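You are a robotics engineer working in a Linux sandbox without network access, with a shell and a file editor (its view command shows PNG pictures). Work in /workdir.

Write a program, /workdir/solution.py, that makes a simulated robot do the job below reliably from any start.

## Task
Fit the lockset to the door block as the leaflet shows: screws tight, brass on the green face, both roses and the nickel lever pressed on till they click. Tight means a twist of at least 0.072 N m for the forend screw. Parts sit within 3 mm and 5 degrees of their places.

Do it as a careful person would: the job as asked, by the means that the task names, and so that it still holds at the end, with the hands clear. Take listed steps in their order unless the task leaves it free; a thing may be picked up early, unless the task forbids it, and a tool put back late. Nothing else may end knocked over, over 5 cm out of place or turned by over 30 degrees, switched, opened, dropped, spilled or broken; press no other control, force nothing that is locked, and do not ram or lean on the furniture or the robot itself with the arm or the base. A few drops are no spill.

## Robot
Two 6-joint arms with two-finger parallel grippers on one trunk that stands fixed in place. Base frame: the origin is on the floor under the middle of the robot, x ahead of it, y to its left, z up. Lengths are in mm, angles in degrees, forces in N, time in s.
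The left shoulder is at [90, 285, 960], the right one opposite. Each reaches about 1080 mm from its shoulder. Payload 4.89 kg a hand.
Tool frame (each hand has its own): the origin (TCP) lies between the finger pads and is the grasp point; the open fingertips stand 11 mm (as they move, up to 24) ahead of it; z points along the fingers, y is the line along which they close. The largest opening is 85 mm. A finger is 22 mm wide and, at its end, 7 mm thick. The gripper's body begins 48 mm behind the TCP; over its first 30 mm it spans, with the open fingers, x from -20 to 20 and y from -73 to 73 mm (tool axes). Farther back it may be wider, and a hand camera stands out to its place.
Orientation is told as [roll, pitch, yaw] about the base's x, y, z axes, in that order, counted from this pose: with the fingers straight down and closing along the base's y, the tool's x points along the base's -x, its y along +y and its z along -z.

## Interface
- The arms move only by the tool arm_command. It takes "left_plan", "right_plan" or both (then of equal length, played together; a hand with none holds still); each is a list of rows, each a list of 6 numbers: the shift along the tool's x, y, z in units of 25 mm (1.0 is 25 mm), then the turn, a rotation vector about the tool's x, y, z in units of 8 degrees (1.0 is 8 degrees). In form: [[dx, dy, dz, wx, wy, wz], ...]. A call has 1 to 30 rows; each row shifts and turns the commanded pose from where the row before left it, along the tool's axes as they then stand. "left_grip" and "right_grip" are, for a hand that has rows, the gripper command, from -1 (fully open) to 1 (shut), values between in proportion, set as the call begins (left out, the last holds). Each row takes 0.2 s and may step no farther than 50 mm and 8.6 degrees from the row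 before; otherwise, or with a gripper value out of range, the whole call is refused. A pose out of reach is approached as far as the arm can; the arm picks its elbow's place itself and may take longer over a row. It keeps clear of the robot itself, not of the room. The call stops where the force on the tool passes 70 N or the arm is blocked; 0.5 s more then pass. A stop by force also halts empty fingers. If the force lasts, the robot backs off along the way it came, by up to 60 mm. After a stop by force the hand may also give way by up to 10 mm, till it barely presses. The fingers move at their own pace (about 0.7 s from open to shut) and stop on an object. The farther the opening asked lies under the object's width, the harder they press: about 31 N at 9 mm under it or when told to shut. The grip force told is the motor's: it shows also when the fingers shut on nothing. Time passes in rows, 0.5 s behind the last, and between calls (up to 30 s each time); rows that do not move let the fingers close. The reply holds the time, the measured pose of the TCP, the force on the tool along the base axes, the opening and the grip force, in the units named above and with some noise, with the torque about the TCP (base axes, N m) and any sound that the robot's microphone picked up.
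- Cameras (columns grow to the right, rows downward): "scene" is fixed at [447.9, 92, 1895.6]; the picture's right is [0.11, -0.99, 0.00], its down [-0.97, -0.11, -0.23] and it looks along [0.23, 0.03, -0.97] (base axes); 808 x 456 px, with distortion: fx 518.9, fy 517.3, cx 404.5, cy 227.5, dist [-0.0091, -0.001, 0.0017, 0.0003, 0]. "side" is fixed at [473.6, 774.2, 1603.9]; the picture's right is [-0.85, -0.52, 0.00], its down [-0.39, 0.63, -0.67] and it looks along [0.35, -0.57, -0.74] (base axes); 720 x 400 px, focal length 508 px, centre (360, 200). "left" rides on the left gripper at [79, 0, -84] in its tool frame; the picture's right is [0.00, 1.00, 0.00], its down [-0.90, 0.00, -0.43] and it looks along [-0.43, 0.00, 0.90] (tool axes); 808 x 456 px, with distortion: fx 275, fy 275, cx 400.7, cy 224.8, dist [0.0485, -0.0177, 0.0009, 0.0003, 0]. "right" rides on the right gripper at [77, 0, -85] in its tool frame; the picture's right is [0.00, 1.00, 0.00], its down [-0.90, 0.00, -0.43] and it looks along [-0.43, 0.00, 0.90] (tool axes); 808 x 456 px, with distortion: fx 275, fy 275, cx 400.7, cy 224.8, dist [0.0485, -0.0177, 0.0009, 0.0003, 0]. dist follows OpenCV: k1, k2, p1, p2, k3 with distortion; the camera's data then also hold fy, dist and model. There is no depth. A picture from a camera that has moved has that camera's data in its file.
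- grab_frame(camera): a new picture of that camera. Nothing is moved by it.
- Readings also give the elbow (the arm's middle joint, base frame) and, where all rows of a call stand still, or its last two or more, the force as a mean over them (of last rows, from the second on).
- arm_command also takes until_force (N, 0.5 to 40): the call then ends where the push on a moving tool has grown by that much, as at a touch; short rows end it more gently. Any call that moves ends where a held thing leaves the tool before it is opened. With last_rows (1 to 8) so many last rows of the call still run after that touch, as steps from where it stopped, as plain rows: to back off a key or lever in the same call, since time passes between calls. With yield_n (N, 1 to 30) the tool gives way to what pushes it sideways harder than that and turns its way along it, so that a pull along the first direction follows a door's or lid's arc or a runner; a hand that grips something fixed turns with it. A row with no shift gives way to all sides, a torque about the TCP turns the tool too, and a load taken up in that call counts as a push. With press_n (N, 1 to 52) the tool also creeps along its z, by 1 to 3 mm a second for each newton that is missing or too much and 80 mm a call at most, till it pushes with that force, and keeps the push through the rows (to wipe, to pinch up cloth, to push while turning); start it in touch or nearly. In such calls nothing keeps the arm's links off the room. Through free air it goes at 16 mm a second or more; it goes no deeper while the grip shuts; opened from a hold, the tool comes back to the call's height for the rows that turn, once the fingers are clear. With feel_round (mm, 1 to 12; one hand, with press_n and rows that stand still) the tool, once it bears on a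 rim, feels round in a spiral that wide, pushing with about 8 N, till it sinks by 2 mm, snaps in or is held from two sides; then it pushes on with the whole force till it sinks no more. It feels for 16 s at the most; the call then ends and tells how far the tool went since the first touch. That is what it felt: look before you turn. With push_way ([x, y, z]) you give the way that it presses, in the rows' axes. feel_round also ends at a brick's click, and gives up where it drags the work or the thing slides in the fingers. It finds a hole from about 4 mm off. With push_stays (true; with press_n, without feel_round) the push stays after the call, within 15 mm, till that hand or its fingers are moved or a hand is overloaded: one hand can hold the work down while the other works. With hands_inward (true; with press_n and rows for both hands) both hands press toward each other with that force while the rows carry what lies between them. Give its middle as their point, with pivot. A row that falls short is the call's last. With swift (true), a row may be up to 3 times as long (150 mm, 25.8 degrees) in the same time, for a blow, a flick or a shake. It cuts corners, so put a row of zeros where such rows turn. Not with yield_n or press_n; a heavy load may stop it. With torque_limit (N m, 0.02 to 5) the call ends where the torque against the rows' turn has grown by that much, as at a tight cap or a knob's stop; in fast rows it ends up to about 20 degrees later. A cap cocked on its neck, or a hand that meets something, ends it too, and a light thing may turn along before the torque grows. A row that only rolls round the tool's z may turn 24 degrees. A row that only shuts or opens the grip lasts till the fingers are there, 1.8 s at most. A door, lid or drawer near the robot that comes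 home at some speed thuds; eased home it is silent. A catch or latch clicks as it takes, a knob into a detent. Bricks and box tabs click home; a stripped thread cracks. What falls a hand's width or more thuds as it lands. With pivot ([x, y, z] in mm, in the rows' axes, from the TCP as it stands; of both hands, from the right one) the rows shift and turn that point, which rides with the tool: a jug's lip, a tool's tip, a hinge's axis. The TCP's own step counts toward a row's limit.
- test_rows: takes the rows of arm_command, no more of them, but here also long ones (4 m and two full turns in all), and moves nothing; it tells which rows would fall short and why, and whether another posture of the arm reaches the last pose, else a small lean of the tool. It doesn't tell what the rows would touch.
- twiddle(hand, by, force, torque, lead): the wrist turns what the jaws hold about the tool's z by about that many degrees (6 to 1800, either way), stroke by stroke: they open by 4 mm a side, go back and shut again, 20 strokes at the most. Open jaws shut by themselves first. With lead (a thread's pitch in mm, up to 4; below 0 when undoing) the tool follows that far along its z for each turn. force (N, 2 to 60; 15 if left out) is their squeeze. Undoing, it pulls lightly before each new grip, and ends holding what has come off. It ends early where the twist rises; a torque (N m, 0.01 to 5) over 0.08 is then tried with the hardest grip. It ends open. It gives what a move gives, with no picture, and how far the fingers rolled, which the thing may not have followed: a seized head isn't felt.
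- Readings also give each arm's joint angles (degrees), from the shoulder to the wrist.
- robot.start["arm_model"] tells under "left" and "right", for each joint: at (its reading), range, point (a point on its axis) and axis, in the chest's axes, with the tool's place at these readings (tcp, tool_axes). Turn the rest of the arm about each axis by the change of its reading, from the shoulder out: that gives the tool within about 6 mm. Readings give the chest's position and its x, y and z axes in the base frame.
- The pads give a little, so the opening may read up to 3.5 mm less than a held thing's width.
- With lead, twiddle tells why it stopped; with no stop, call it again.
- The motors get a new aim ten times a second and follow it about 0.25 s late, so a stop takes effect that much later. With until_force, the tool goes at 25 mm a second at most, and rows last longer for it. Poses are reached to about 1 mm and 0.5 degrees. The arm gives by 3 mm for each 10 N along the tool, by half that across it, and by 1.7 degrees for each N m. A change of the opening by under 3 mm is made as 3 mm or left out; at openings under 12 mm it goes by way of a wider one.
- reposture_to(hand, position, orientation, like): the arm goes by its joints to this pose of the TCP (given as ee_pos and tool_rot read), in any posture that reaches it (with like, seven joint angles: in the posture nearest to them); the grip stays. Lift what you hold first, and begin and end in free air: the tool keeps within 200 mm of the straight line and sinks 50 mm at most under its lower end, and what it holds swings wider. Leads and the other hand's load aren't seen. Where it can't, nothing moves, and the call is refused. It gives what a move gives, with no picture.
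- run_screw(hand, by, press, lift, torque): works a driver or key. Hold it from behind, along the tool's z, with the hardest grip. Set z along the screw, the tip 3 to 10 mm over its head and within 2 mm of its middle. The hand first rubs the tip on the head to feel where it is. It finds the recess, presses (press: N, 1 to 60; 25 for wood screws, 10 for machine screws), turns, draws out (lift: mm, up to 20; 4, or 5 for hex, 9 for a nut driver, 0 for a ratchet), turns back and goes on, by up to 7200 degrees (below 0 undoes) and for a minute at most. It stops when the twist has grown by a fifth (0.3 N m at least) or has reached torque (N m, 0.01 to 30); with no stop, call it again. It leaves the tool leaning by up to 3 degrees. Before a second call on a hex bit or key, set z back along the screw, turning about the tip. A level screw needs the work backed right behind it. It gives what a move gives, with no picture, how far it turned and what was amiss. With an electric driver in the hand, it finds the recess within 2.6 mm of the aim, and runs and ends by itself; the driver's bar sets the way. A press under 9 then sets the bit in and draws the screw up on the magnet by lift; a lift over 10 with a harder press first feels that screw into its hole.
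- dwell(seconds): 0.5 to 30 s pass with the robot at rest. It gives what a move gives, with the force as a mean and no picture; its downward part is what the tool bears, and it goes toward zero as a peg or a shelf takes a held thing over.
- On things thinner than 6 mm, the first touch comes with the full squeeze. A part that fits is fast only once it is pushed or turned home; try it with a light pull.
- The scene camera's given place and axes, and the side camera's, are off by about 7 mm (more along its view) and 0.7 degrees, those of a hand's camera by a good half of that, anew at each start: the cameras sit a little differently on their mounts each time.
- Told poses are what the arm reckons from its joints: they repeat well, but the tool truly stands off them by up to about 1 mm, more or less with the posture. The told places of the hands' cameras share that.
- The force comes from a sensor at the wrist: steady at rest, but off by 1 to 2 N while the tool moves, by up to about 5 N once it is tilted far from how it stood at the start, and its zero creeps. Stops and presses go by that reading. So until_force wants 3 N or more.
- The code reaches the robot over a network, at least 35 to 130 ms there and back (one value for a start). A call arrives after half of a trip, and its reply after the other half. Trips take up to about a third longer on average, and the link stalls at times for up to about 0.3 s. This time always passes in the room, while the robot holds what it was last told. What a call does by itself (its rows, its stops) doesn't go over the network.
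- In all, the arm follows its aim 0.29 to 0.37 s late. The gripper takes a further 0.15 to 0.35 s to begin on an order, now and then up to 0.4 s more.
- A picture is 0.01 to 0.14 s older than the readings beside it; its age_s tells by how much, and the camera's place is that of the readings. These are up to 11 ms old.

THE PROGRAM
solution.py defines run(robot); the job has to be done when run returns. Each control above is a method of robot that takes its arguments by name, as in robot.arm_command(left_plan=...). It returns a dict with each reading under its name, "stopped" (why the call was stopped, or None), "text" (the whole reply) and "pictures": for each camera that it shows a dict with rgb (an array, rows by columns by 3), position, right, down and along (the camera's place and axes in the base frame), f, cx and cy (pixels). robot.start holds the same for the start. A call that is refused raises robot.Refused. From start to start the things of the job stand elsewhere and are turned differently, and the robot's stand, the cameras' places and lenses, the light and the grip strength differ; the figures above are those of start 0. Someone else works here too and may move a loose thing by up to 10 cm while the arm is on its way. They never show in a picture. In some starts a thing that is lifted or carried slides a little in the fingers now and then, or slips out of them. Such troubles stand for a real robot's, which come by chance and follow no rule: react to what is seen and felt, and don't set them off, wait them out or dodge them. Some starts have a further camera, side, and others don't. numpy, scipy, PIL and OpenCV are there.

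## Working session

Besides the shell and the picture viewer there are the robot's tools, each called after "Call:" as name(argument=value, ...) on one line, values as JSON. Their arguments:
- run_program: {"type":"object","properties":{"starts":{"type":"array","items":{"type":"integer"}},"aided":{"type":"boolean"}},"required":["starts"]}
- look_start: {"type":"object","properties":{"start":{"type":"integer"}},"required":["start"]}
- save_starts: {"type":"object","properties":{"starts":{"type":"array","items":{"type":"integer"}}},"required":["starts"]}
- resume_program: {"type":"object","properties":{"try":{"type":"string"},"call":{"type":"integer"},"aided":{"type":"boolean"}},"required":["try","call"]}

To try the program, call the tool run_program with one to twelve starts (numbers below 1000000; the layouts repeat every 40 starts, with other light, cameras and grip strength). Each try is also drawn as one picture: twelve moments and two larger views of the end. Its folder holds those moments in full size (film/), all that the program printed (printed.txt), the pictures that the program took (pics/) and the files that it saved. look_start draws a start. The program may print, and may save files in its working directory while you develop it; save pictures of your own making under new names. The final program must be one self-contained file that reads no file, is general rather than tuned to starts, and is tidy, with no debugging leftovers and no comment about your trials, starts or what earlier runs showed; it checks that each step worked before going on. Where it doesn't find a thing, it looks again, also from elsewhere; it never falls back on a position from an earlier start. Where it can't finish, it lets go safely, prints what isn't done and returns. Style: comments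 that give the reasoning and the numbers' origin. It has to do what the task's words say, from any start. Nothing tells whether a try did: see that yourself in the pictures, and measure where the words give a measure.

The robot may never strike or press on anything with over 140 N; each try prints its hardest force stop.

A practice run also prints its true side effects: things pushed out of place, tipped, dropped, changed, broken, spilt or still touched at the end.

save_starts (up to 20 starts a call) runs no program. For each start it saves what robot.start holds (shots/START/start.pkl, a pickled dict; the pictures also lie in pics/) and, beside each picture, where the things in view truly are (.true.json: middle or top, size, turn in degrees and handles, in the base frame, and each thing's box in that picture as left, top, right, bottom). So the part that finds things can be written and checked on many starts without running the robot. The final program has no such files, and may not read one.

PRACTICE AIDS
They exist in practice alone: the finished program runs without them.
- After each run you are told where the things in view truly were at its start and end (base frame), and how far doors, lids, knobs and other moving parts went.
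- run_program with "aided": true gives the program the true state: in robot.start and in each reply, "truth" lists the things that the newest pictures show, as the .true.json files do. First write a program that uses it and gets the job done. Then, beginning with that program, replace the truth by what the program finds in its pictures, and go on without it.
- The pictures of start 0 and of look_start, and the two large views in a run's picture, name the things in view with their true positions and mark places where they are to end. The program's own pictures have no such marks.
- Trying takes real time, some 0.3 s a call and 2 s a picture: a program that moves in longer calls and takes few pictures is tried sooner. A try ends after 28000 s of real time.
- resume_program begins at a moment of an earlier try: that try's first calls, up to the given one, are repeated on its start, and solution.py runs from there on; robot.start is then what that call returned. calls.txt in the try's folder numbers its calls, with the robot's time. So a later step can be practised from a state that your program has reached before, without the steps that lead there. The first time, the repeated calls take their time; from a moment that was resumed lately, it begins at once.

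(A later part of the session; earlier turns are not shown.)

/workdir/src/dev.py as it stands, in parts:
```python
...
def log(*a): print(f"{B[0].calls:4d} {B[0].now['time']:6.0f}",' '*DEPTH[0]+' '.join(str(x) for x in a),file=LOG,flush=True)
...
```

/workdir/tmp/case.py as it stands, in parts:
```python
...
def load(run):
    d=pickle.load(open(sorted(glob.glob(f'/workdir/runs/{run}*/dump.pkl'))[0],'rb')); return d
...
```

Call:
run_program(starts=[39,25,34,18,0,1,2,3,4,12,14,8], aided=true)

```text
start 39: the program ran to its end; ended at 2085 s after 968 calls; force stops 0; side effects: none; picture: runs/077_start39/film.png
truly, at the start (base frame, mm): mortise lock middle [816.0, 172.0, 780.0], turned -127.0 degrees; brass lever middle [634.0, 217.0, 729.0], turned -10.0 degrees; thumbturn cylinder middle [857.0, -168.0, 757.0], turned -171.0 degrees; forend screw middle [919.0, -57.0, 723.0], turned -11.0 degrees; forend screw middle [723.0, -247.0, 723.0], turned 131.0 degrees; brass rose middle [757.0, 306.0, 725.0], turned -166.0 degrees; nickel rose middle [537.0, -259.0, 725.0], turned 104.0 degrees; nickel lever middle [656.0, -356.0, 729.0], turned -125.0 degrees; drilled block middle [630.0, -200.0, 729.0], turned -90.0 degrees; slotted block middle [816.0, 172.0, 742.0], turned -127.0 degrees
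truly, at the end (base frame, mm): mortise lock middle [720.0, -20.0, 869.0], turned -90.0 degrees; brass lever middle [750.0, -3.0, 797.0], turned -83.0 degrees; thumbturn cylinder middle [693.0, -33.0, 842.0], turned -93.0 degrees; forend screw middle [788.0, -20.0, 892.0], turned -131.0 degrees; forend screw middle [652.0, -20.0, 892.0], turned 128.0 degrees; brass rose middle [750.0, 7.0, 843.0], turned 180.0 degrees; nickel rose middle [750.0, -47.0, 843.0], turned 0.0 degrees; nickel lever middle [750.0, -81.0, 797.0], turned -177.0 degrees
truly, parts that move: way bar (green end pushed in: it drives in; red: o slides from -5 (shut) to 5 (open) mm: 5 at the start, 5 to 5 on the way, 5 at the end; electric cross screwdriver shaft turns from 0 (shut) to 360 (open) degrees: -0 at the start, -0 to -0 on the way, -0 at the end
LEFT [] time 2085.3 calls 967 pics 72 cpu 57
OFF [] grip 32.6

start 25: the program ran to its end; ended at 2501 s after 1149 calls; force stops 0; side effects: none; picture: runs/077_start25/film.png
truly, at the start (base frame, mm): mortise lock middle [873.0, 206.0, 780.0], turned -90.0 degrees; brass lever middle [710.0, 262.0, 729.0], turned 7.0 degrees; thumbturn cylinder middle [622.0, 40.0, 757.0], turned 111.0 degrees; forend screw middle [801.0, -222.0, 723.0], turned -115.0 degrees; forend screw middle [911.0, -17.0, 723.0], turned -36.0 degrees; brass rose middle [848.0, 415.0, 725.0], turned 81.0 degrees; nickel rose middle [766.0, -45.0, 725.0], turned -20.0 degrees; nickel lever middle [621.0, -275.0, 729.0], turned -96.0 degrees
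truly, at the end (base frame, mm): mortise lock middle [770.0, 80.0, 869.0], turned -90.0 degrees; brass lever middle [800.0, 97.0, 797.0], turned -118.0 degrees; thumbturn cylinder middle [742.0, 67.0, 842.0], turned 90.0 degrees; forend screw middle [838.0, 80.0, 892.0], turned 23.0 degrees; forend screw middle [702.0, 80.0, 892.0], turned -162.0 degrees; brass rose middle [800.0, 107.0, 843.0], turned -180.0 degrees; nickel rose middle [800.0, 53.0, 843.0], turned 0.0 degrees; nickel lever middle [801.0, 19.0, 797.0], turned -1.0 degrees
truly, parts that move: way bar (green end pushed in: it drives in; red: o slides from -5 (shut) to 5 (open) mm: 5 at the start, 5 to 5 on the way, 5 at the end; electric cross screwdriver shaft turns from 0 (shut) to 360 (open) degrees: -0 at the start, -0 to -0 on the way, -0 at the end
Trouble: the far forend screw has slipped out of the right hand.
Trouble: the far forend screw has slipped out of the right hand.
Trouble: the near forend screw does not get tight.
Trouble: the brass lever has slipped out of the left hand.
LEFT [] time 2500.6 calls 1148 pics 116 cpu 122
OFF [] grip 31.6

start 34: the program ran to its end; ended at 1983 s after 888 calls; force stops 0; side effects: none; picture: runs/077_start34/film.png
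truly, at the start (base frame, mm): mortise lock middle [988.0, 148.0, 780.0], turned -168.0 degrees; brass lever middle [858.0, 255.0, 729.0], turned -47.0 degrees; thumbturn cylinder middle [751.0, 33.0, 757.0], turned -27.0 degrees; forend screw middle [812.0, -56.0, 723.0], turned -99.0 degrees; forend screw middle [773.0, -41.0, 723.0], turned -43.0 degrees; brass rose middle [1107.0, 273.0, 725.0], turned 78.0 degrees; nickel rose middle [645.0, -77.0, 725.0], turned 33.0 degrees; nickel lever middle [457.0, -103.0, 729.0], turned -98.0 degrees; cross screwdriver middle [680.0, -245.0, 821.0], turned -147.0 degrees; electric cross screwdriver middle [750.0, -198.0, 879.0], turned -147.0 degrees; way bar (green end pushed in: it drives in; red: o middle [747.0, -194.0, 828.0], slid to 5.0 (shut -5.0, open 5.0)
truly, at the end (base frame, mm): mortise lock middle [813.0, 78.0, 869.0], turned -135.0 degrees; brass lever middle [846.0, 69.0, 797.0], turned -138.0 degrees; thumbturn cylinder middle [785.0, 87.0, 842.0], turned 41.0 degrees; forend screw middle [861.0, 30.0, 892.0], turned 148.0 degrees; forend screw middle [765.0, 126.0, 892.0], turned 85.0 degrees; brass rose middle [854.0, 76.0, 843.0], turned 135.0 degrees; nickel rose middle [815.0, 37.0, 843.0], turned -45.0 degrees; nickel lever middle [791.0, 14.0, 797.0], turned -51.0 degrees; cross screwdriver middle [680.0, -245.0, 821.0], turned -147.0 degrees
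truly, parts that move: way bar (green end pushed in: it drives in; red: o slides from -5 (shut) to 5 (open) mm: 5 at the start, 5 to 5 on the way, 5 at the end; electric cross screwdriver shaft turns from 0 (shut) to 360 (open) degrees: -0 at the start, -0 to -0 on the way, -0 at the end
LEFT [] time 1982.5 calls 887 pics 84 cpu 70
OFF [] grip 44.8

start 18: the program ran to its end; ended at 1935 s after 896 calls; force stops 0; side effects: none; picture: runs/077_start18/film.png
truly, at the start (base frame, mm): mortise lock middle [931.0, 270.0, 780.0], turned -139.0 degrees; brass lever middle [951.0, 440.0, 729.0], turned -35.0 degrees; thumbturn cylinder middle [600.0, 237.0, 757.0], turned -106.0 degrees; forend screw middle [813.0, 397.0, 723.0], turned 103.0 degrees; forend screw middle [871.0, 86.0, 723.0], turned 41.0 degrees; brass rose middle [1078.0, 511.0, 725.0], turned 54.0 degrees; nickel rose middle [720.0, 99.0, 725.0], turned -178.0 degrees; nickel lever middle [504.0, 25.0, 729.0], turned -131.0 degrees; electric cross screwdriver middle [680.0, -70.0, 879.0], turned -133.0 degrees; cross screwdriver middle [624.0, -132.0, 821.0], turned -133.0 degrees; way bar (green end pushed in: it drives in; red: o middle [677.0, -66.0, 828.0], slid to 5.0 (shut -5.0, open 5.0); electric cross screwdriver shaft middle [681.0, -70.0, 775.0], turned to -0.0 degrees (shut 0.0, open 360.0); tool block middle [652.0, -101.0, 755.0], turned -133.0 degrees
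truly, at the end (base frame, mm): mortise lock middle [813.0, 220.0, 869.0], turned -135.0 degrees; brass lever middle [846.0, 211.0, 797.0], turned -139.0 degrees; thumbturn cylinder middle [785.0, 229.0, 842.0], turned 45.0 degrees; forend screw middle [765.0, 268.0, 892.0], turned 25.0 degrees; brass rose middle [854.0, 218.0, 843.0], turned 135.0 degrees; nickel rose middle [815.0, 179.0, 843.0], turned 135.0 degrees; nickel lever middle [792.0, 154.0, 797.0], turned -46.0 degrees
truly, parts that move: way bar (green end pushed in: it drives in; red: o slides from -5 (shut) to 5 (open) mm: 5 at the start, 5 to 5 on the way, 5 at the end; electric cross screwdriver shaft turns from 0 (shut) to 360 (open) degrees: -0 at the start, -0 to -0 on the way, -0 at the end
Trouble: the nickel lever has slipped out of the right hand.
LEFT [] time 1934.8 calls 895 pics 105 cpu 89
OFF ['nickel leverE[-0.6  2.9  1.4]'] grip 43.6

start 0: the program ran to its end; ended at 1683 s after 800 calls; force stops 0; side effects: none; picture: runs/077_start0/film.png
truly, at the start (base frame, mm): mortise lock middle [842.0, 338.0, 780.0], turned -79.0 degrees; brass lever middle [664.0, 379.0, 729.0], turned 12.0 degrees; thumbturn cylinder middle [620.0, 72.0, 757.0], turned 157.0 degrees; forend screw middle [749.0, -122.0, 723.0], turned -146.0 degrees; forend screw middle [746.0, 236.0, 723.0], turned 109.0 degrees; brass rose middle [661.0, 219.0, 725.0], turned -175.0 degrees; nickel rose middle [882.0, 12.0, 725.0], turned 80.0 degrees; nickel lever middle [690.0, -228.0, 729.0], turned -52.0 degrees; drilled block middle [680.0, -50.0, 729.0], turned -90.0 degrees; electric cross screwdriver middle [918.0, -172.0, 879.0], turned -69.0 degrees
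truly, at the end (base frame, mm): mortise lock middle [770.0, 130.0, 869.0], turned -90.0 degrees; brass lever middle [800.0, 147.0, 797.0], turned -90.0 degrees; thumbturn cylinder middle [743.0, 117.0, 842.0], turned -90.0 degrees; forend screw middle [838.0, 130.0, 892.0], turned -157.0 degrees; forend screw middle [702.0, 130.0, 892.0], turned 127.0 degrees; brass rose middle [800.0, 157.0, 843.0], turned 0.0 degrees; nickel rose middle [800.0, 103.0, 843.0], turned 0.0 degrees; nickel lever middle [800.0, 69.0, 797.0], turned -20.0 degrees
truly, parts that move: way bar (green end pushed in: it drives in; red: o slides from -5 (shut) to 5 (open) mm: 5 at the start, 5 to 5 on the way, 5 at the end; electric cross screwdriver shaft turns from 0 (shut) to 360 (open) degrees: -0 at the start, -0 to -0 on the way, -0 at the end
LEFT [] time 1682.5 calls 799 pics 75 cpu 51
OFF ['nickel leverE[1.  2.2 1. ]'] grip 31.9

start 1: the program ran to its end; ended at 1793 s after 835 calls; force stops 0; side effects: none; picture: runs/077_start1/film.png
truly, at the start (base frame, mm): mortise lock middle [855.0, 77.0, 780.0], turned -82.0 degrees; brass lever middle [650.0, 178.0, 729.0], turned 5.0 degrees; thumbturn cylinder middle [753.0, -203.0, 757.0], turned -39.0 degrees; forend screw middle [789.0, -388.0, 723.0], turned -135.0 degrees; forend screw middle [729.0, -18.0, 723.0], turned -159.0 degrees; brass rose middle [929.0, -69.0, 725.0], turned 1.0 degrees; nickel rose middle [589.0, -145.0, 725.0], turned -114.0 degrees; nickel lever middle [690.0, -525.0, 729.0], turned -116.0 degrees; drilled block middle [680.0, -300.0, 729.0], turned -90.0 degrees; electric cross screwdriver middle [964.0, -339.0, 879.0], turned -73.0 degrees; way bar (green end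 pushed in: it drives in; red: o middle [959.0, -341.0, 828.0], slid to 5.0 (shut -5.0, open 5.0); cross screwdriver middle [990.0, -419.0, 821.0], turned -73.0 degrees; electric cross screwdriver shaft middle [964.0, -339.0, 775.0], turned to -0.0 degrees (shut 0.0, open 360.0)
truly, at the end (base frame, mm): mortise lock middle [770.0, -120.0, 869.0], turned -90.0 degrees; brass lever middle [800.0, -103.0, 797.0], turned -101.0 degrees; thumbturn cylinder middle [743.0, -134.0, 842.0], turned -90.0 degrees; forend screw middle [702.0, -120.0, 892.0], turned -156.0 degrees; forend screw middle [838.0, -120.0, 892.0], turned 61.0 degrees; brass rose middle [800.0, -93.0, 843.0], turned -180.0 degrees; nickel rose middle [800.0, -147.0, 843.0], turned 180.0 degrees; nickel lever middle [801.0, -181.0, 797.0], turned -2.0 degrees
truly, parts that move: way bar (green end pushed in: it drives in; red: o slides from -5 (shut) to 5 (open) mm: 5 at the start, 5 to 5 on the way, 5 at the end; electric cross screwdriver shaft turns from 0 (shut) to 360 (open) degrees: -0 at the start, -0 to -0 on the way, -0 at the end
LEFT [] time 1792.8 calls 834 pics 73 cpu 54
OFF [] grip 33.8

start 2: the program ran to its end; ended at 2026 s after 942 calls; force stops 0; side effects: none; picture: runs/077_start2/film.png
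truly, at the start (base frame, mm): mortise lock middle [861.0, 215.0, 780.0], turned -92.0 degrees; brass lever middle [705.0, 365.0, 729.0], turned 0.0 degrees; thumbturn cylinder middle [756.0, -111.0, 757.0], turned -23.0 degrees; forend screw middle [650.0, 191.0, 723.0], turned 75.0 degrees; forend screw middle [683.0, 184.0, 723.0], turned 150.0 degrees; brass rose middle [930.0, 421.0, 725.0], turned -124.0 degrees; nickel rose middle [617.0, 23.0, 725.0], turned -92.0 degrees; nickel lever middle [672.0, -291.0, 729.0], turned -80.0 degrees
truly, at the end (base frame, mm): mortise lock middle [770.0, 80.0, 869.0], turned -90.0 degrees; brass lever middle [800.0, 97.0, 797.0], turned -82.0 degrees; thumbturn cylinder middle [743.0, 67.0, 842.0], turned 90.0 degrees; forend screw middle [838.0, 80.0, 892.0], turned 139.0 degrees; forend screw middle [702.0, 80.0, 892.0], turned 120.0 degrees; brass rose middle [800.0, 107.0, 843.0], turned 0.0 degrees; nickel rose middle [800.0, 53.0, 843.0], turned 180.0 degrees; nickel lever middle [799.0, 19.0, 797.0], turned -177.0 degrees
truly, parts that move: way bar (green end pushed in: it drives in; red: o slides from -5 (shut) to 5 (open) mm: 5 at the start, 5 to 5 on the way, 5 at the end; electric cross screwdriver shaft turns from 0 (shut) to 360 (open) degrees: -0 at the start, -0 to -0 on the way, -0 at the end
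Trouble: there is no free way for the right hand.
LEFT [] time 2026.1 calls 941 pics 83 cpu 64
OFF [] grip 36.5

start 3: the program ran to its end; ended at 1985 s after 932 calls; force stops 0; side effects: none; picture: runs/077_start3/film.png
truly, at the start (base frame, mm): mortise lock middle [798.0, 259.0, 780.0], turned -79.0 degrees; brass lever middle [632.0, 318.0, 729.0], turned -9.0 degrees; thumbturn cylinder middle [764.0, -264.0, 757.0], turned -57.0 degrees; forend screw middle [770.0, -77.0, 723.0], turned -139.0 degrees; forend screw middle [883.0, -86.0, 723.0], turned -48.0 degrees; brass rose middle [804.0, 383.0, 725.0], turned 177.0 degrees; nickel rose middle [817.0, 119.0, 725.0], turned -117.0 degrees; nickel lever middle [580.0, -350.0, 729.0], turned -105.0 degrees; drilled block middle [630.0, -150.0, 729.0], turned -90.0 degrees
truly, at the end (base frame, mm): mortise lock middle [720.0, 30.0, 869.0], turned -90.0 degrees; brass lever middle [751.0, 47.0, 797.0], turned -90.0 degrees; thumbturn cylinder middle [694.0, 17.0, 842.0], turned 90.0 degrees; forend screw middle [652.0, 30.0, 892.0], turned 33.0 degrees; forend screw middle [788.0, 30.0, 892.0], turned -145.0 degrees; brass rose middle [750.0, 57.0, 843.0], turned 180.0 degrees; nickel rose middle [750.0, 3.0, 843.0], turned 0.0 degrees; nickel lever middle [751.0, -31.0, 797.0], turned -2.0 degrees
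truly, parts that move: way bar (green end pushed in: it drives in; red: o slides from -5 (shut) to 5 (open) mm: 5 at the start, 5 to 5 on the way, 5 at the end; electric cross screwdriver shaft turns from 0 (shut) to 360 (open) degrees: -0 at the start, -0 to -0 on the way, -0 at the end
Trouble: the nickel rose has slipped out of the left hand.
Trouble: the thumbturn cylinder has slipped out of the right hand.
LEFT [] time 1984.8 calls 931 pics 89 cpu 70
OFF [] grip 36.5

start 4: the program ran to its end; ended at 1926 s after 913 calls; force stops 0; side effects: none; picture: runs/077_start4/film.png
truly, at the start (base frame, mm): mortise lock middle [866.0, 225.0, 780.0], turned -91.0 degrees; brass lever middle [731.0, 344.0, 729.0], turned 1.0 degrees; thumbturn cylinder middle [769.0, -13.0, 757.0], turned -140.0 degrees; forend screw middle [621.0, 19.0, 723.0], turned -110.0 degrees; forend screw middle [678.0, 180.0, 723.0], turned -161.0 degrees; brass rose middle [889.0, 355.0, 725.0], turned -175.0 degrees; nickel rose middle [601.0, -161.0, 725.0], turned 112.0 degrees; nickel lever middle [771.0, -196.0, 729.0], turned -113.0 degrees
truly, at the end (base frame, mm): mortise lock middle [770.0, 80.0, 869.0], turned -90.0 degrees; brass lever middle [800.0, 97.0, 797.0], turned -92.0 degrees; thumbturn cylinder middle [744.0, 67.0, 842.0], turned -90.0 degrees; forend screw middle [838.0, 80.0, 892.0], turned 84.0 degrees; forend screw middle [702.0, 80.0, 892.0], turned 125.0 degrees; brass rose middle [800.0, 107.0, 843.0], turned 180.0 degrees; nickel rose middle [800.0, 53.0, 843.0], turned -180.0 degrees; nickel lever middle [801.0, 19.0, 797.0], turned -11.0 degrees
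truly, parts that move: way bar (green end pushed in: it drives in; red: o slides from -5 (shut) to 5 (open) mm: 5 at the start, 5 to 5 on the way, 5 at the end; electric cross screwdriver shaft turns from 0 (shut) to 360 (open) degrees: -0 at the start, -0 to -0 on the way, -0 at the end
Trouble: the nickel rose has slipped out of the right hand.
Trouble: the brass rose has slipped out of the left hand.
LEFT [] time 1925.5 calls 912 pics 94 cpu 83
OFF [] grip 39.5

start 12: the program ran to its end; ended at 1997 s after 905 calls; force stops 0; side effects: none; picture: runs/077_start12/film.png
truly, at the start (base frame, mm): mortise lock middle [802.0, 162.0, 780.0], turned -79.0 degrees; brass lever middle [647.0, 235.0, 729.0], turned -3.0 degrees; thumbturn cylinder middle [559.0, -254.0, 757.0], turned 145.0 degrees; forend screw middle [797.0, -211.0, 723.0], turned -109.0 degrees; forend screw middle [800.0, -372.0, 723.0], turned 106.0 degrees; brass rose middle [830.0, 298.0, 725.0], turned 73.0 degrees; nickel rose middle [761.0, -87.0, 725.0], turned -45.0 degrees; nickel lever middle [647.0, -372.0, 729.0], turned -115.0 degrees; cross screwdriver middle [948.0, -301.0, 821.0], turned -90.0 degrees; electric cross screwdriver middle [946.0, -218.0, 879.0], turned -90.0 degrees
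truly, at the end (base frame, mm): mortise lock middle [720.0, 30.0, 869.0], turned -90.0 degrees; brass lever middle [750.0, 47.0, 797.0], turned -96.0 degrees; thumbturn cylinder middle [693.0, 17.0, 842.0], turned -90.0 degrees; forend screw middle [652.0, 30.0, 892.0], turned -178.0 degrees; forend screw middle [788.0, 30.0, 892.0], turned -130.0 degrees; brass rose middle [750.0, 57.0, 843.0], turned 180.0 degrees; nickel rose middle [750.0, 3.0, 843.0], turned 180.0 degrees; nickel lever middle [750.0, -31.0, 797.0], turned -3.0 degrees
truly, parts that move: way bar (green end pushed in: it drives in; red: o slides from -5 (shut) to 5 (open) mm: 5 at the start, 5 to 5 on the way, 5 at the end; electric cross screwdriver shaft turns from 0 (shut) to 360 (open) degrees: -0 at the start, -0 to -0 on the way, -0 at the end
LEFT [] time 1997.0 calls 904 pics 85 cpu 67
OFF ['nickel leverE[0.4 2.2 1.5]'] grip 32.6

start 14: the program ran to its end; ended at 1919 s after 884 calls; force stops 0; side effects: none; picture: runs/077_start14/film.png
truly, at the start (base frame, mm): mortise lock middle [858.0, 157.0, 780.0], turned -91.0 degrees; brass lever middle [722.0, 288.0, 729.0], turned 10.0 degrees; thumbturn cylinder middle [625.0, 78.0, 757.0], turned -40.0 degrees; forend screw middle [774.0, 54.0, 723.0], turned 18.0 degrees; forend screw middle [748.0, -128.0, 723.0], turned -147.0 degrees; brass rose middle [849.0, 268.0, 725.0], turned 118.0 degrees; nickel rose middle [725.0, 162.0, 725.0], turned -165.0 degrees; nickel lever middle [755.0, -414.0, 729.0], turned -81.0 degrees; electric cross screwdriver middle [865.0, -323.0, 879.0], turned -77.0 degrees; drilled block middle [680.0, -200.0, 729.0], turned -90.0 degrees; way bar (green end pushed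 in: it drives in; red: o middle [860.0, -324.0, 828.0], slid to 5.0 (shut -5.0, open 5.0); cross screwdriver middle [884.0, -405.0, 821.0], turned -77.0 degrees; electric cross screwdriver shaft middle [865.0, -323.0, 775.0], turned to -0.0 degrees (shut 0.0, open 360.0)
truly, at the end (base frame, mm): mortise lock middle [770.0, -20.0, 869.0], turned -90.0 degrees; brass lever middle [800.0, -3.0, 797.0], turned -84.0 degrees; thumbturn cylinder middle [743.0, -33.0, 842.0], turned 90.0 degrees; forend screw middle [838.0, -20.0, 892.0], turned -134.0 degrees; forend screw middle [702.0, -20.0, 892.0], turned 145.0 degrees; brass rose middle [800.0, 7.0, 843.0], turned 0.0 degrees; nickel rose middle [800.0, -47.0, 843.0], turned -180.0 degrees; nickel lever middle [799.0, -81.0, 797.0], turned -177.0 degrees
truly, parts that move: way bar (green end pushed in: it drives in; red: o slides from -5 (shut) to 5 (open) mm: 5 at the start, 5 to 5 on the way, 5 at the end; electric cross screwdriver shaft turns from 0 (shut) to 360 (open) degrees: -0 at the start, -0 to -0 on the way, -0 at the end
LEFT [] time 1919.1 calls 883 pics 80 cpu 63
OFF [] grip 38.7

start 8: the program ran to its end; ended at 2193 s after 1013 calls; force stops 0; side effects: none; picture: runs/077_start8/film.png
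truly, at the start (base frame, mm): mortise lock middle [917.0, 208.0, 780.0], turned -105.0 degrees; brass lever middle [726.0, 224.0, 729.0], turned -30.0 degrees; thumbturn cylinder middle [782.0, -110.0, 757.0], turned -6.0 degrees; forend screw middle [983.0, -86.0, 723.0], turned -53.0 degrees; forend screw middle [771.0, -282.0, 723.0], turned -149.0 degrees; brass rose middle [784.0, 414.0, 725.0], turned 147.0 degrees; nickel rose middle [637.0, -73.0, 725.0], turned -145.0 degrees; nickel lever middle [760.0, -370.0, 729.0], turned -77.0 degrees; electric cross screwdriver middle [863.0, -278.0, 879.0], turned -94.0 degrees; cross screwdriver middle [859.0, -362.0, 821.0], turned -94.0 degrees; way bar (green end pushed in: it drives in; red: o middle [859.0, -278.0, 828.0], slid to 5.0 (shut -5.0, open 5.0); electric cross screwdriver shaft middle [864.0, -278.0, 775.0], turned to -0.0 degrees (shut 0.0, open 360.0); tool block middle [862.0, -321.0, 755.0], turned -94.0 degrees; drilled block middle [730.0, -150.0, 729.0], turned -90.0 degrees
truly, at the end (base frame, mm): mortise lock middle [820.0, 30.0, 869.0], turned -90.0 degrees; brass lever middle [850.0, 47.0, 797.0], turned -68.0 degrees; thumbturn cylinder middle [793.0, 17.0, 842.0], turned -90.0 degrees; forend screw middle [752.0, 30.0, 892.0], turned -131.0 degrees; forend screw middle [888.0, 30.0, 892.0], turned -164.0 degrees; brass rose middle [850.0, 57.0, 843.0], turned 180.0 degrees; nickel rose middle [850.0, 3.0, 843.0], turned -180.0 degrees; nickel lever middle [850.0, -31.0, 797.0], turned -31.0 degrees
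truly, parts that move: way bar (green end pushed in: it drives in; red: o slides from -5 (shut) to 5 (open) mm: 5 at the start, 5 to 5 on the way, 5 at the end; electric cross screwdriver shaft turns from 0 (shut) to 360 (open) degrees: -0 at the start, -0 to -0 on the way, -0 at the end
Trouble: the thumbturn cylinder has slipped out of the right hand.
Trouble: the brass rose has slipped out of the left hand.
LEFT [] time 2192.6 calls 1012 pics 99 cpu 88
OFF [] grip 37.5
```

```bash
cd /workdir; grep -H "  twist" runs/077*/log.txt | cut -c1-130; ./sc 077_start25 077_start39 077_start0 | cut -c1-200; grep -n "no free way" -B12 -A12 runs/077_start2/log.txt | cut -c1-200 | head -50
```

```text
runs/077_start0/log.txt: 777   1621   twist 0.9 0.71 n135 [[799.0, 146.0, 797.0]]
runs/077_start1/log.txt: 811   1729   twist 1.0 0.70 n121 [[799.0, -104.0, 797.0]]
runs/077_start12/log.txt: 868   1894   twist 1.5 0.70 n94 [[748.0, 46.0, 797.0]]
runs/077_start14/log.txt: 858   1840   twist 0.7 0.71 n124 [[799.0, -4.0, 797.0]]
runs/077_start18/log.txt: 843   1827   twist -4.5 0.83 n185 [[848.0, 208.0, 798.0]]
runs/077_start2/log.txt: 886   1885   twist 0.6 0.74 n108 [[799.0, 96.0, 797.0]]
runs/077_start25/log.txt:1109   2390   twist 1.1 0.75 n108 [[799.0, 96.0, 797.0]]
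runs/077_start3/log.txt: 911   1932   twist 1.6 0.75 n160 [[749.0, 46.0, 797.0]]
runs/077_start34/log.txt: 853   1898   twist -4.2 0.84 n182 [[848.0, 67.0, 798.0]]
runs/077_start39/log.txt: 946   2011   twist 0.2 0.73 n119 [[750.0, -4.0, 797.0]]
runs/077_start4/log.txt: 892   1875   twist 1.3 0.81 n151 [[799.0, 96.0, 797.0]]
runs/077_start8/log.txt: 992   2143   twist 0.9 0.70 n125 [[849.0, 46.0, 797.0]]
== 077_start25
149 > tighten far screw
156 feel_head 6.20 top 909.02
309 ratchet 0.5 44 0.09 = True n 35 hops 6 lean 0.0 door 900.31 low 0.44..1.36 fxy 1.2 g 31.0 [30.0]
314 feel_head 1.40 top 904.22
327 ratchet 0.45 10 0.09 = True n 1 hops 2 lean 0.0 door 900.31 low 0.48..0.48 fxy 0.4 g 30.9 [29.0]
331 feel_head 1.20 top 904.02
416 ratchet 0.45 16 0.18 = False n 16 hops 13 lean 0.0 door 900.57 low 0.22..0.61 fxy 1.0 g 31.1 [22.0]
432 ratchet 0.45 3 0.09 = True n 1 hops 5 lean 0.0 door 900.26 low 0.50..0.50 fxy 0.1 g 30.7 [22.0]
436 feel_head 1.20 top 904.02
493 > tighten near screw
502 feel_head 6.11 top 908.82
655 ratchet 0.5 43 0.09 = True n 35 hops 6 lean 0.0 door 900.19 low 0.38..1.29 fxy 0.5 g 31.2 [-150.0]
659 feel_head 1.41 top 904.12
679 ratchet 0.45 10 0.09 = True n 2 hops 5 lean 0.0 door 900.15 low 0.38..0.52 fxy 0.8 g 30.6 [-154.0]
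683 feel_head 1.51 top 904.22
698 ratchet 0.35 11 0.09 = True n 1 hops 4 lean 0.0 door 900.27 low 0.36..0.36 fxy 0.2 g 31.1 [-153.0]
702 feel_head 1.51 top 904.22
715 ratchet 0.25 11 0.09 = True n 1 hops 2 lean 0.0 door 900.27 low 0.56..0.56 fxy 0.1 g 30.8 [-153.0]
719 feel_head 1.71 top 904.42
732 ratchet 0.2 13 0.09 = True n 1 hops 2 lean 0.0 door 900.27 low 0.56..0.56 fxy 0.5 g 31.1 [-153.0]
736 feel_head 1.41 top 904.12
736 ! tighten the near screw does not get tight
736 > tighten near screw
742 feel_head 1.24 top 903.92
824 ratchet 0.5 16 0.18 = False n 16 hops 10 lean 0.0 door 900.16 low 0.16..0.39 fxy 0.9 g 30.5 [-161.0]
837 ratchet 0.5 3 0.09 = True n 1 hops 2 lean 0.0 door 900.33 low 0.52..0.52 fxy 0.7 g 31.2 [-161.0]
841 feel_head 1.34 top 904.02
855 ratchet 0.45 10 0.09 = True n 1 hops 3 lean 0.0 door 900.22 low 0.62..0.62 fxy 0.4 g 31.4 [-162.0]
859 feel_head 1.34 top 904.02
872 ratchet 0.35 10 0.09 = True n 1 hops 2 lean 0.0 door 900.17 low 0.28..0.28 fxy 0.2 g 31.0 [-162.0]
876 feel_head 1.64 top 904.32
889 ratchet 0.25 12 0.09 = True n 1 hops 2 lean 0.0 door 900.37 low 0.30..0.30 fxy 0.1 g 31.0 [-162.0]
893 feel_head 1.14 top 903.82
== 077_start39
108 > tighten far screw
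114 feel_head 4.87 top 909.02
270 ratchet 0.5 35 0.09 = True n 34 hops 13 lean 0.0 door 900.38 low 0.26..0.58 fxy 0.7 g 31.7 [-113.0]
274 feel_head 0.07 top 904.22
356 ratchet 0.5 16 0.18 = False n 16 hops 10 lean 0.0 door 900.27 low 0.10..0.51 fxy 1.0 g 32.2 [-131.0]
370 ratchet 0.5 3 0.09 = True n 1 hops 3 lean 0.0 door 900.41 low 0.00..0.00 fxy 0.3 g 32.3 [-131.0]
374 feel_head 0.17 top 904.32
394 > tighten near screw
402 feel_head 5.08 top 908.92
563 ratchet 0.5 36 0.09 = True n 35 hops 12 lean 0.0 door 900.19 low 0.13..0.56 fxy 1.4 g 32.2 [143.0]
567 feel_head 0.28 top 904.12
661 ratchet 0.5 16 0.18 = False n 16 hops 22 lean 0.0 door 900.51 low -0.02..3.26 fxy 1.6 g 31.7 [135.0]
673 ratchet 0.5 3 0.09 = False n 0 hops 2 lean 0.0 door 900.25 low 9.00..9.00 fxy 0.0 g 25.0 [135.0]
677 feel_head 0.08 top 903.92
773 ratchet 0.45 16 0.18 = False n 16 hops 24 lean 0.0 door 900.19 low 0.03..0.52 fxy 1.1 g 31.7 [128.0]
790 ratchet 0.45 3 0.09 = True n 1 hops 6 lean 0.0 door 900.31 low 0.18..0.18 fxy 0.2 g 32.1 [128.0]
794 feel_head 0.28 top 904.12
== 077_start0
90 > tighten far screw
97 feel_head 3.70 top 908.42
225 ratchet 0.5 27 0.09 = False n 27 hops 9 lean 0.0 door 899.80 low 0.24..0.73 fxy 0.9 g 31.0 [-38.0]
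229 feel_head -0.10 top 904.62
316 ratchet 0.5 16 0.18 = False n 16 hops 15 lean 0.0 door 899.77 low 0.23..0.57 fxy 0.9 g 31.1 [-158.0]
332 ratchet 0.5 3 0.09 = True n 1 hops 5 lean 0.0 door 899.66 low 0.51..0.51 fxy 0.5 g 31.1 [-157.0]
336 feel_head -1.10 top 903.62
360 > tighten near screw
366 feel_head 4.13 top 908.32
502 ratchet 0.5 30 0.09 = False n 30 hops 8 lean 0.0 door 899.78 low 0.20..0.49 fxy 1.7 g 31.1 [45.0]
506 feel_head 0.13 top 904.32
596 ratchet 0.5 16 0.18 = False n 16 hops 17 lean 0.0 door 899.89 low 0.00..0.48 fxy 2.3 g 30.9 [127.0]
611 ratchet 0.5 3 0.09 = True n 1 hops 4 lean 0.0 door 899.71 low 0.32..0.32 fxy 1.4 g 31.1 [127.0]
615 feel_head -0.57 top 903.62
793- 808   1712    > put slotted block [893.6 214.4 719.6]
794- 809   1714     * l [839.  216.8 759.5] F [-0.8, -0.6, -1.1] T 0.01 op 60.1 stopped in row 3 (left hand): TOUCH
795- 810   1715     grip left 72 = 72.4
796- 813   1720    refit slotted block c61 [pic54l] Fit([893.8 215.5 718.8] 0.97 n106) E[-0.2  1.2 -1.2]
797- 813   1720  chain -1.1 lrl
798- 813   1720  > take brass lever left G(w19 z[0.42, 0.91, 0.0] f0) [659.3 382.9 728. ]
799- 815   1726   refit slotted block c62 [pic55l] Fit([894.1 214.9 718.6] 0.95 n68) E[ 0.   0.8 -1.4]
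800- 815   1726   refit brass lever c63 [pic55l] Fit([660.3 382.3 727.9] 0.81 n330) E[ 0.6  1.5 -1.7]
801- 818   1731   grip left 0 = 18.8
802- 819   1733  chain -1.1 lrl
803- 819   1733  > hand_over brass lever right G(w19 z[0.0, -1.0, 0.0] f0) [ 758.1 -326.7  973.2]
804- 821   1739   gauge c64 [pic56l] 0.87 n308 step [-0.6  9.6 -0.6  4.8 -0.2 -2.2] rel [-107.3   32.8 -468.   -86.5  -42.   -41.8] E[ 0.8  1.1 -0.7]
805: 821   1739   ! hand_over there is no free way for the right hand
806: 821   1739  ! fit_part there is no free way for the right hand
807- 821   1739 > fit_part brass lever
808- 821   1739  > clear_way brass lever
809- 821   1739  chain -0.6 lrl
810- 821   1739  > hand_over brass lever right G(w19 z[0.42, 0.0, -0.91] f0) [816.  175.6 861.5]
811- 823   1746   gauge c65 [pic57l] 0.73 n295 step [ 1.9  9.3 -0.4  0.9 -1.  -5.7] rel [-12.6 -11.9  56.6 -64.4 -61.4   3. ] E[1.1 3.3 0.3]
812- 827   1754   gauge c66 [pic58l pic59r] 0.63 n381 step [-0.2  2.6 -0.7 -0.7 -0.2 -2.4] rel [-10.5 -11.1  54.1 -63.7 -63.1   0.9] E[1.2 3.4 0.2]
813- 830   1759   grip right 0 = 19.2
814- 831   1760   grip left 30.7 = 31.2
815- 832   1762  chain 10.7 rl
816- 832   1762  > hand_over brass lever left G(w19 z[1.0, 0.0, 0.0] f1) [ 698.  -122.6  832.7]
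817- 835   1770   gauge c67 [pic60r] 0.87 n66 step [-1.7  1.2 -1.   0.1  0.7 -0.2] rel [   7.4  101.3 -233.5 -163.4   44.8   38.3] E[-2.3  1.1 -3.6]
818- 838   1775   gauge c68 [pic61r pic62l] 0.85 n251 step [-0.8  3.   1.   3.7  1.1  0.1] rel [   4.9   99.5 -234.2 -160.6   45.5   34.6] E[ 0.6  1.3 -0.5]
```

```bash
cd /workdir/tmp; cat > dz.py <<'EOF'
import glob,re,os,pickle,numpy as np
for r in sorted(glob.glob('/workdir/runs/06[7-9]*')+glob.glob('/workdir/runs/07[17]*')):
    L=open(r+'/log.txt').read().split('\n')
    sts=glob.glob(r+'/state*.pkl')
    if not sts: continue
    dz=pickle.load(open(sts[0],'rb'))['door'][2,3]
    out=[]
    for seg in '\n'.join(L).split('> tighten')[1:]:
        seg=seg.split('> fit_part')[0]
        doors=[float(x) for x in re.findall(r'door (\d+\.\d+) low',seg)]; tops=re.findall(r'feel_head (-?\d+\.\d+) top (\d+\.\d+)',seg); lean=re.findall(r'lean (\S+)',seg)
        if doors: out.append('l%s d%.1f(%.1f) out%.1f t-d %.1f'%(lean[0],np.mean(doors)-dz,np.ptp(doors),float(tops[-1][0]),float(tops[-1][1])-np.mean(doors)))
    print(os.path.basename(r),'%.1f'%dz,' | '.join(out))
EOF
python dz.py
```

```text
067_start10 900.4 l0.0 d-0.5(0.2) out-0.1 t-d 3.8 | l0.0 d-0.4(0.2) out-0.4 t-d 3.9
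067_start11 900.4 l0.0 d-0.8(0.2) out-1.2 t-d 3.7 | l0.0 d-0.7(0.0) out-0.8 t-d 3.8
067_start13 900.6 l0.0 d-0.7(0.2) out-0.6 t-d 3.8 | l0.0 d-0.5(0.2) out-0.4 t-d 3.8
067_start5 901.2 l0.0 d-0.4(0.1) out-0.1 t-d 3.8 | l0.0 d-0.4(0.1) out-0.0 t-d 3.6
067_start6 900.6 l0.0 d-0.4(0.2) out-0.1 t-d 3.6 | l0.0 d-0.5(0.2) out-0.2 t-d 4.1
067_start9 900.5 l0.0 d-0.3(0.2) out-0.4 t-d 3.7 | l0.0 d-0.4(0.1) out0.1 t-d 3.9
068_start15 900.1 l0.0 d0.0(0.1) out0.7 t-d 3.8 | l0.0 d-0.2(0.2) out0.0 t-d 3.8
068_start16 900.0 l0.0 d-0.1(0.1) out0.4 t-d 4.1 | l0.0 d0.0(0.2) out0.5 t-d 3.8
068_start17 900.3 l0.0 d-0.4(0.3) out-0.2 t-d 3.8 | l0.0 d-0.4(0.3) out-0.3 t-d 3.9
068_start18 900.7 l0.0 d-0.8(0.0) out-0.8 t-d 3.7 | l0.0 d-0.7(0.0) out-0.6 t-d 3.6
068_start19 900.7 l0.0 d-0.6(0.3) out0.2 t-d 3.8 | l0.0 d-0.7(0.3) out-0.1 t-d 4.0
068_start20 900.1 l0.0 d-0.2(0.1) out0.1 t-d 4.0 | l0.0 d0.0(0.2) out-0.2 t-d 3.6
068_start21 900.6 l0.0 d-0.5(0.2) out-0.8 t-d 3.8 | l0.0 d-0.5(0.1) out-0.2 t-d 3.7
068_start22 900.4 l0.0 d-0.5(0.4) out-0.3 t-d 3.7 | l0.0 d-0.5(0.1) out-0.4 t-d 3.9
069_start24 900.8 l0.0 d-0.6(0.2) out-0.2 t-d 3.8 | l0.0 d-0.7(0.2) out-0.1 t-d 4.0
069_start25 899.3 
069_start26 900.7 l0.0 d-1.8(0.3) out-1.7 t-d 3.8 | l0.0 d-1.4(0.2) out-1.1 t-d 3.6
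069_start27 901.2 l0.0 d-0.4(0.2) out-0.5 t-d 3.6 | l0.0 d-0.6(0.3) out-0.5 t-d 3.8
069_start28 901.4 l0.0 d-0.2(0.1) out0.4 t-d 3.9 | l0.0 d-0.3(0.1) out0.3 t-d 4.0
069_start30 899.9 l0.0 d-0.6(0.1) out-0.0 t-d 3.8 | l0.0 d-0.5(0.2) out-0.2 t-d 3.7
069_start31 900.8 l0.0 d-0.4(0.3) out0.3 t-d 3.8 | l0.0 d-0.5(0.1) out-0.1 t-d 3.9
069_start32 901.2 l0.0 d-1.2(0.1) out-0.1 t-d 3.8 | l0.0 d-1.1(0.1) out-0.3 t-d 3.9
069_start33 900.0 l0.0 d-0.0(0.1) out-0.2 t-d 3.9 | l0.0 d0.1(0.2) out0.1 t-d 3.9
069_start34 900.2 l0.5 d0.1(0.4) out-0.2 t-d 3.7 | l0.0 d0.1(0.3) out0.2 t-d 3.7
071_start35 901.0 l0.0 d-1.1(0.1) out-1.1 t-d 3.8 | l0.0 d-1.1(0.2) out-1.1 t-d 3.6
071_start36 900.3 l0.0 d0.2(0.1) out0.1 t-d 4.0 | l0.0 d0.2(0.2) out0.2 t-d 3.8
071_start37 901.0 l0.0 d-0.9(0.2) out-0.7 t-d 3.8 | l0.0 d-1.0(0.1) out-0.7 t-d 3.6
071_start38 900.5 l0.0 d-0.8(0.2) out-0.2 t-d 3.9 | l0.0 d-0.8(0.2) out-0.4 t-d 3.8
071_start39 900.7 l0.0 d-0.4(0.2) out-0.3 t-d 3.8 | l0.0 d-0.4(0.2) out-0.2 t-d 3.8
071_start7 900.3 l0.0 d0.8(0.1) out0.9 t-d 3.9 | l0.0 d0.7(0.2) out0.7 t-d 3.8
071_start8 900.3 l8.0 d0.1(0.2) out0.1 t-d 5.2 | l0.0 d0.1(0.2) out0.2 t-d 3.7
077_start0 900.5 l0.0 d-0.7(0.1) out-1.1 t-d 3.9 | l0.0 d-0.7(0.2) out-0.6 t-d 3.8
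077_start1 900.1 l0.0 d0.7(0.3) out1.2 t-d 4.1 | l0.0 d0.6(0.1) out1.3 t-d 3.9
077_start12 901.0 l0.0 d0.0(0.1) out0.2 t-d 3.7 | l0.0 d-0.2(0.2) out0.5 t-d 3.9
077_start14 900.3 l0.0 d0.7(0.5) out0.7 t-d 4.0 | l0.0 d0.6(0.3) out1.1 t-d 3.8
077_start18 900.9 l0.0 d-1.0(0.0) out-0.8 t-d 3.9 | l0.0 d-1.0(0.2) out-0.7 t-d 3.8
077_start2 898.9 l0.0 d0.9(0.0) out1.2 t-d 3.9 | l0.0 d0.9(0.1) out1.3 t-d 3.7
077_start25 899.1 l0.0 d1.2(0.3) out1.2 t-d 3.7 | l0.0 d1.1(0.1) out1.4 t-d 3.9 | l0.0 d1.1(0.2) out1.1 t-d 3.6
077_start3 900.2 l0.0 d-0.6(0.1) out-0.1 t-d 3.8 | l0.0 d-0.5(0.1) out-0.1 t-d 3.9
077_start34 900.1 l0.5 d-0.0(0.1) out0.0 t-d 3.9 | l0.0 d0.1(0.1) out0.4 t-d 3.7
077_start39 900.7 l0.0 d-0.3(0.1) out0.2 t-d 4.0 | l0.0 d-0.4(0.3) out0.3 t-d 3.8
077_start4 900.7 l0.0 d-0.9(0.2) out-0.5 t-d 3.8 | l0.0 d-0.9(0.2) out-0.7 t-d 3.9
077_start8 900.1 l8.0 d0.3(0.0) out0.2 t-d 5.2 | l0.0 d0.4(0.0) out0.5 t-d 3.9
```

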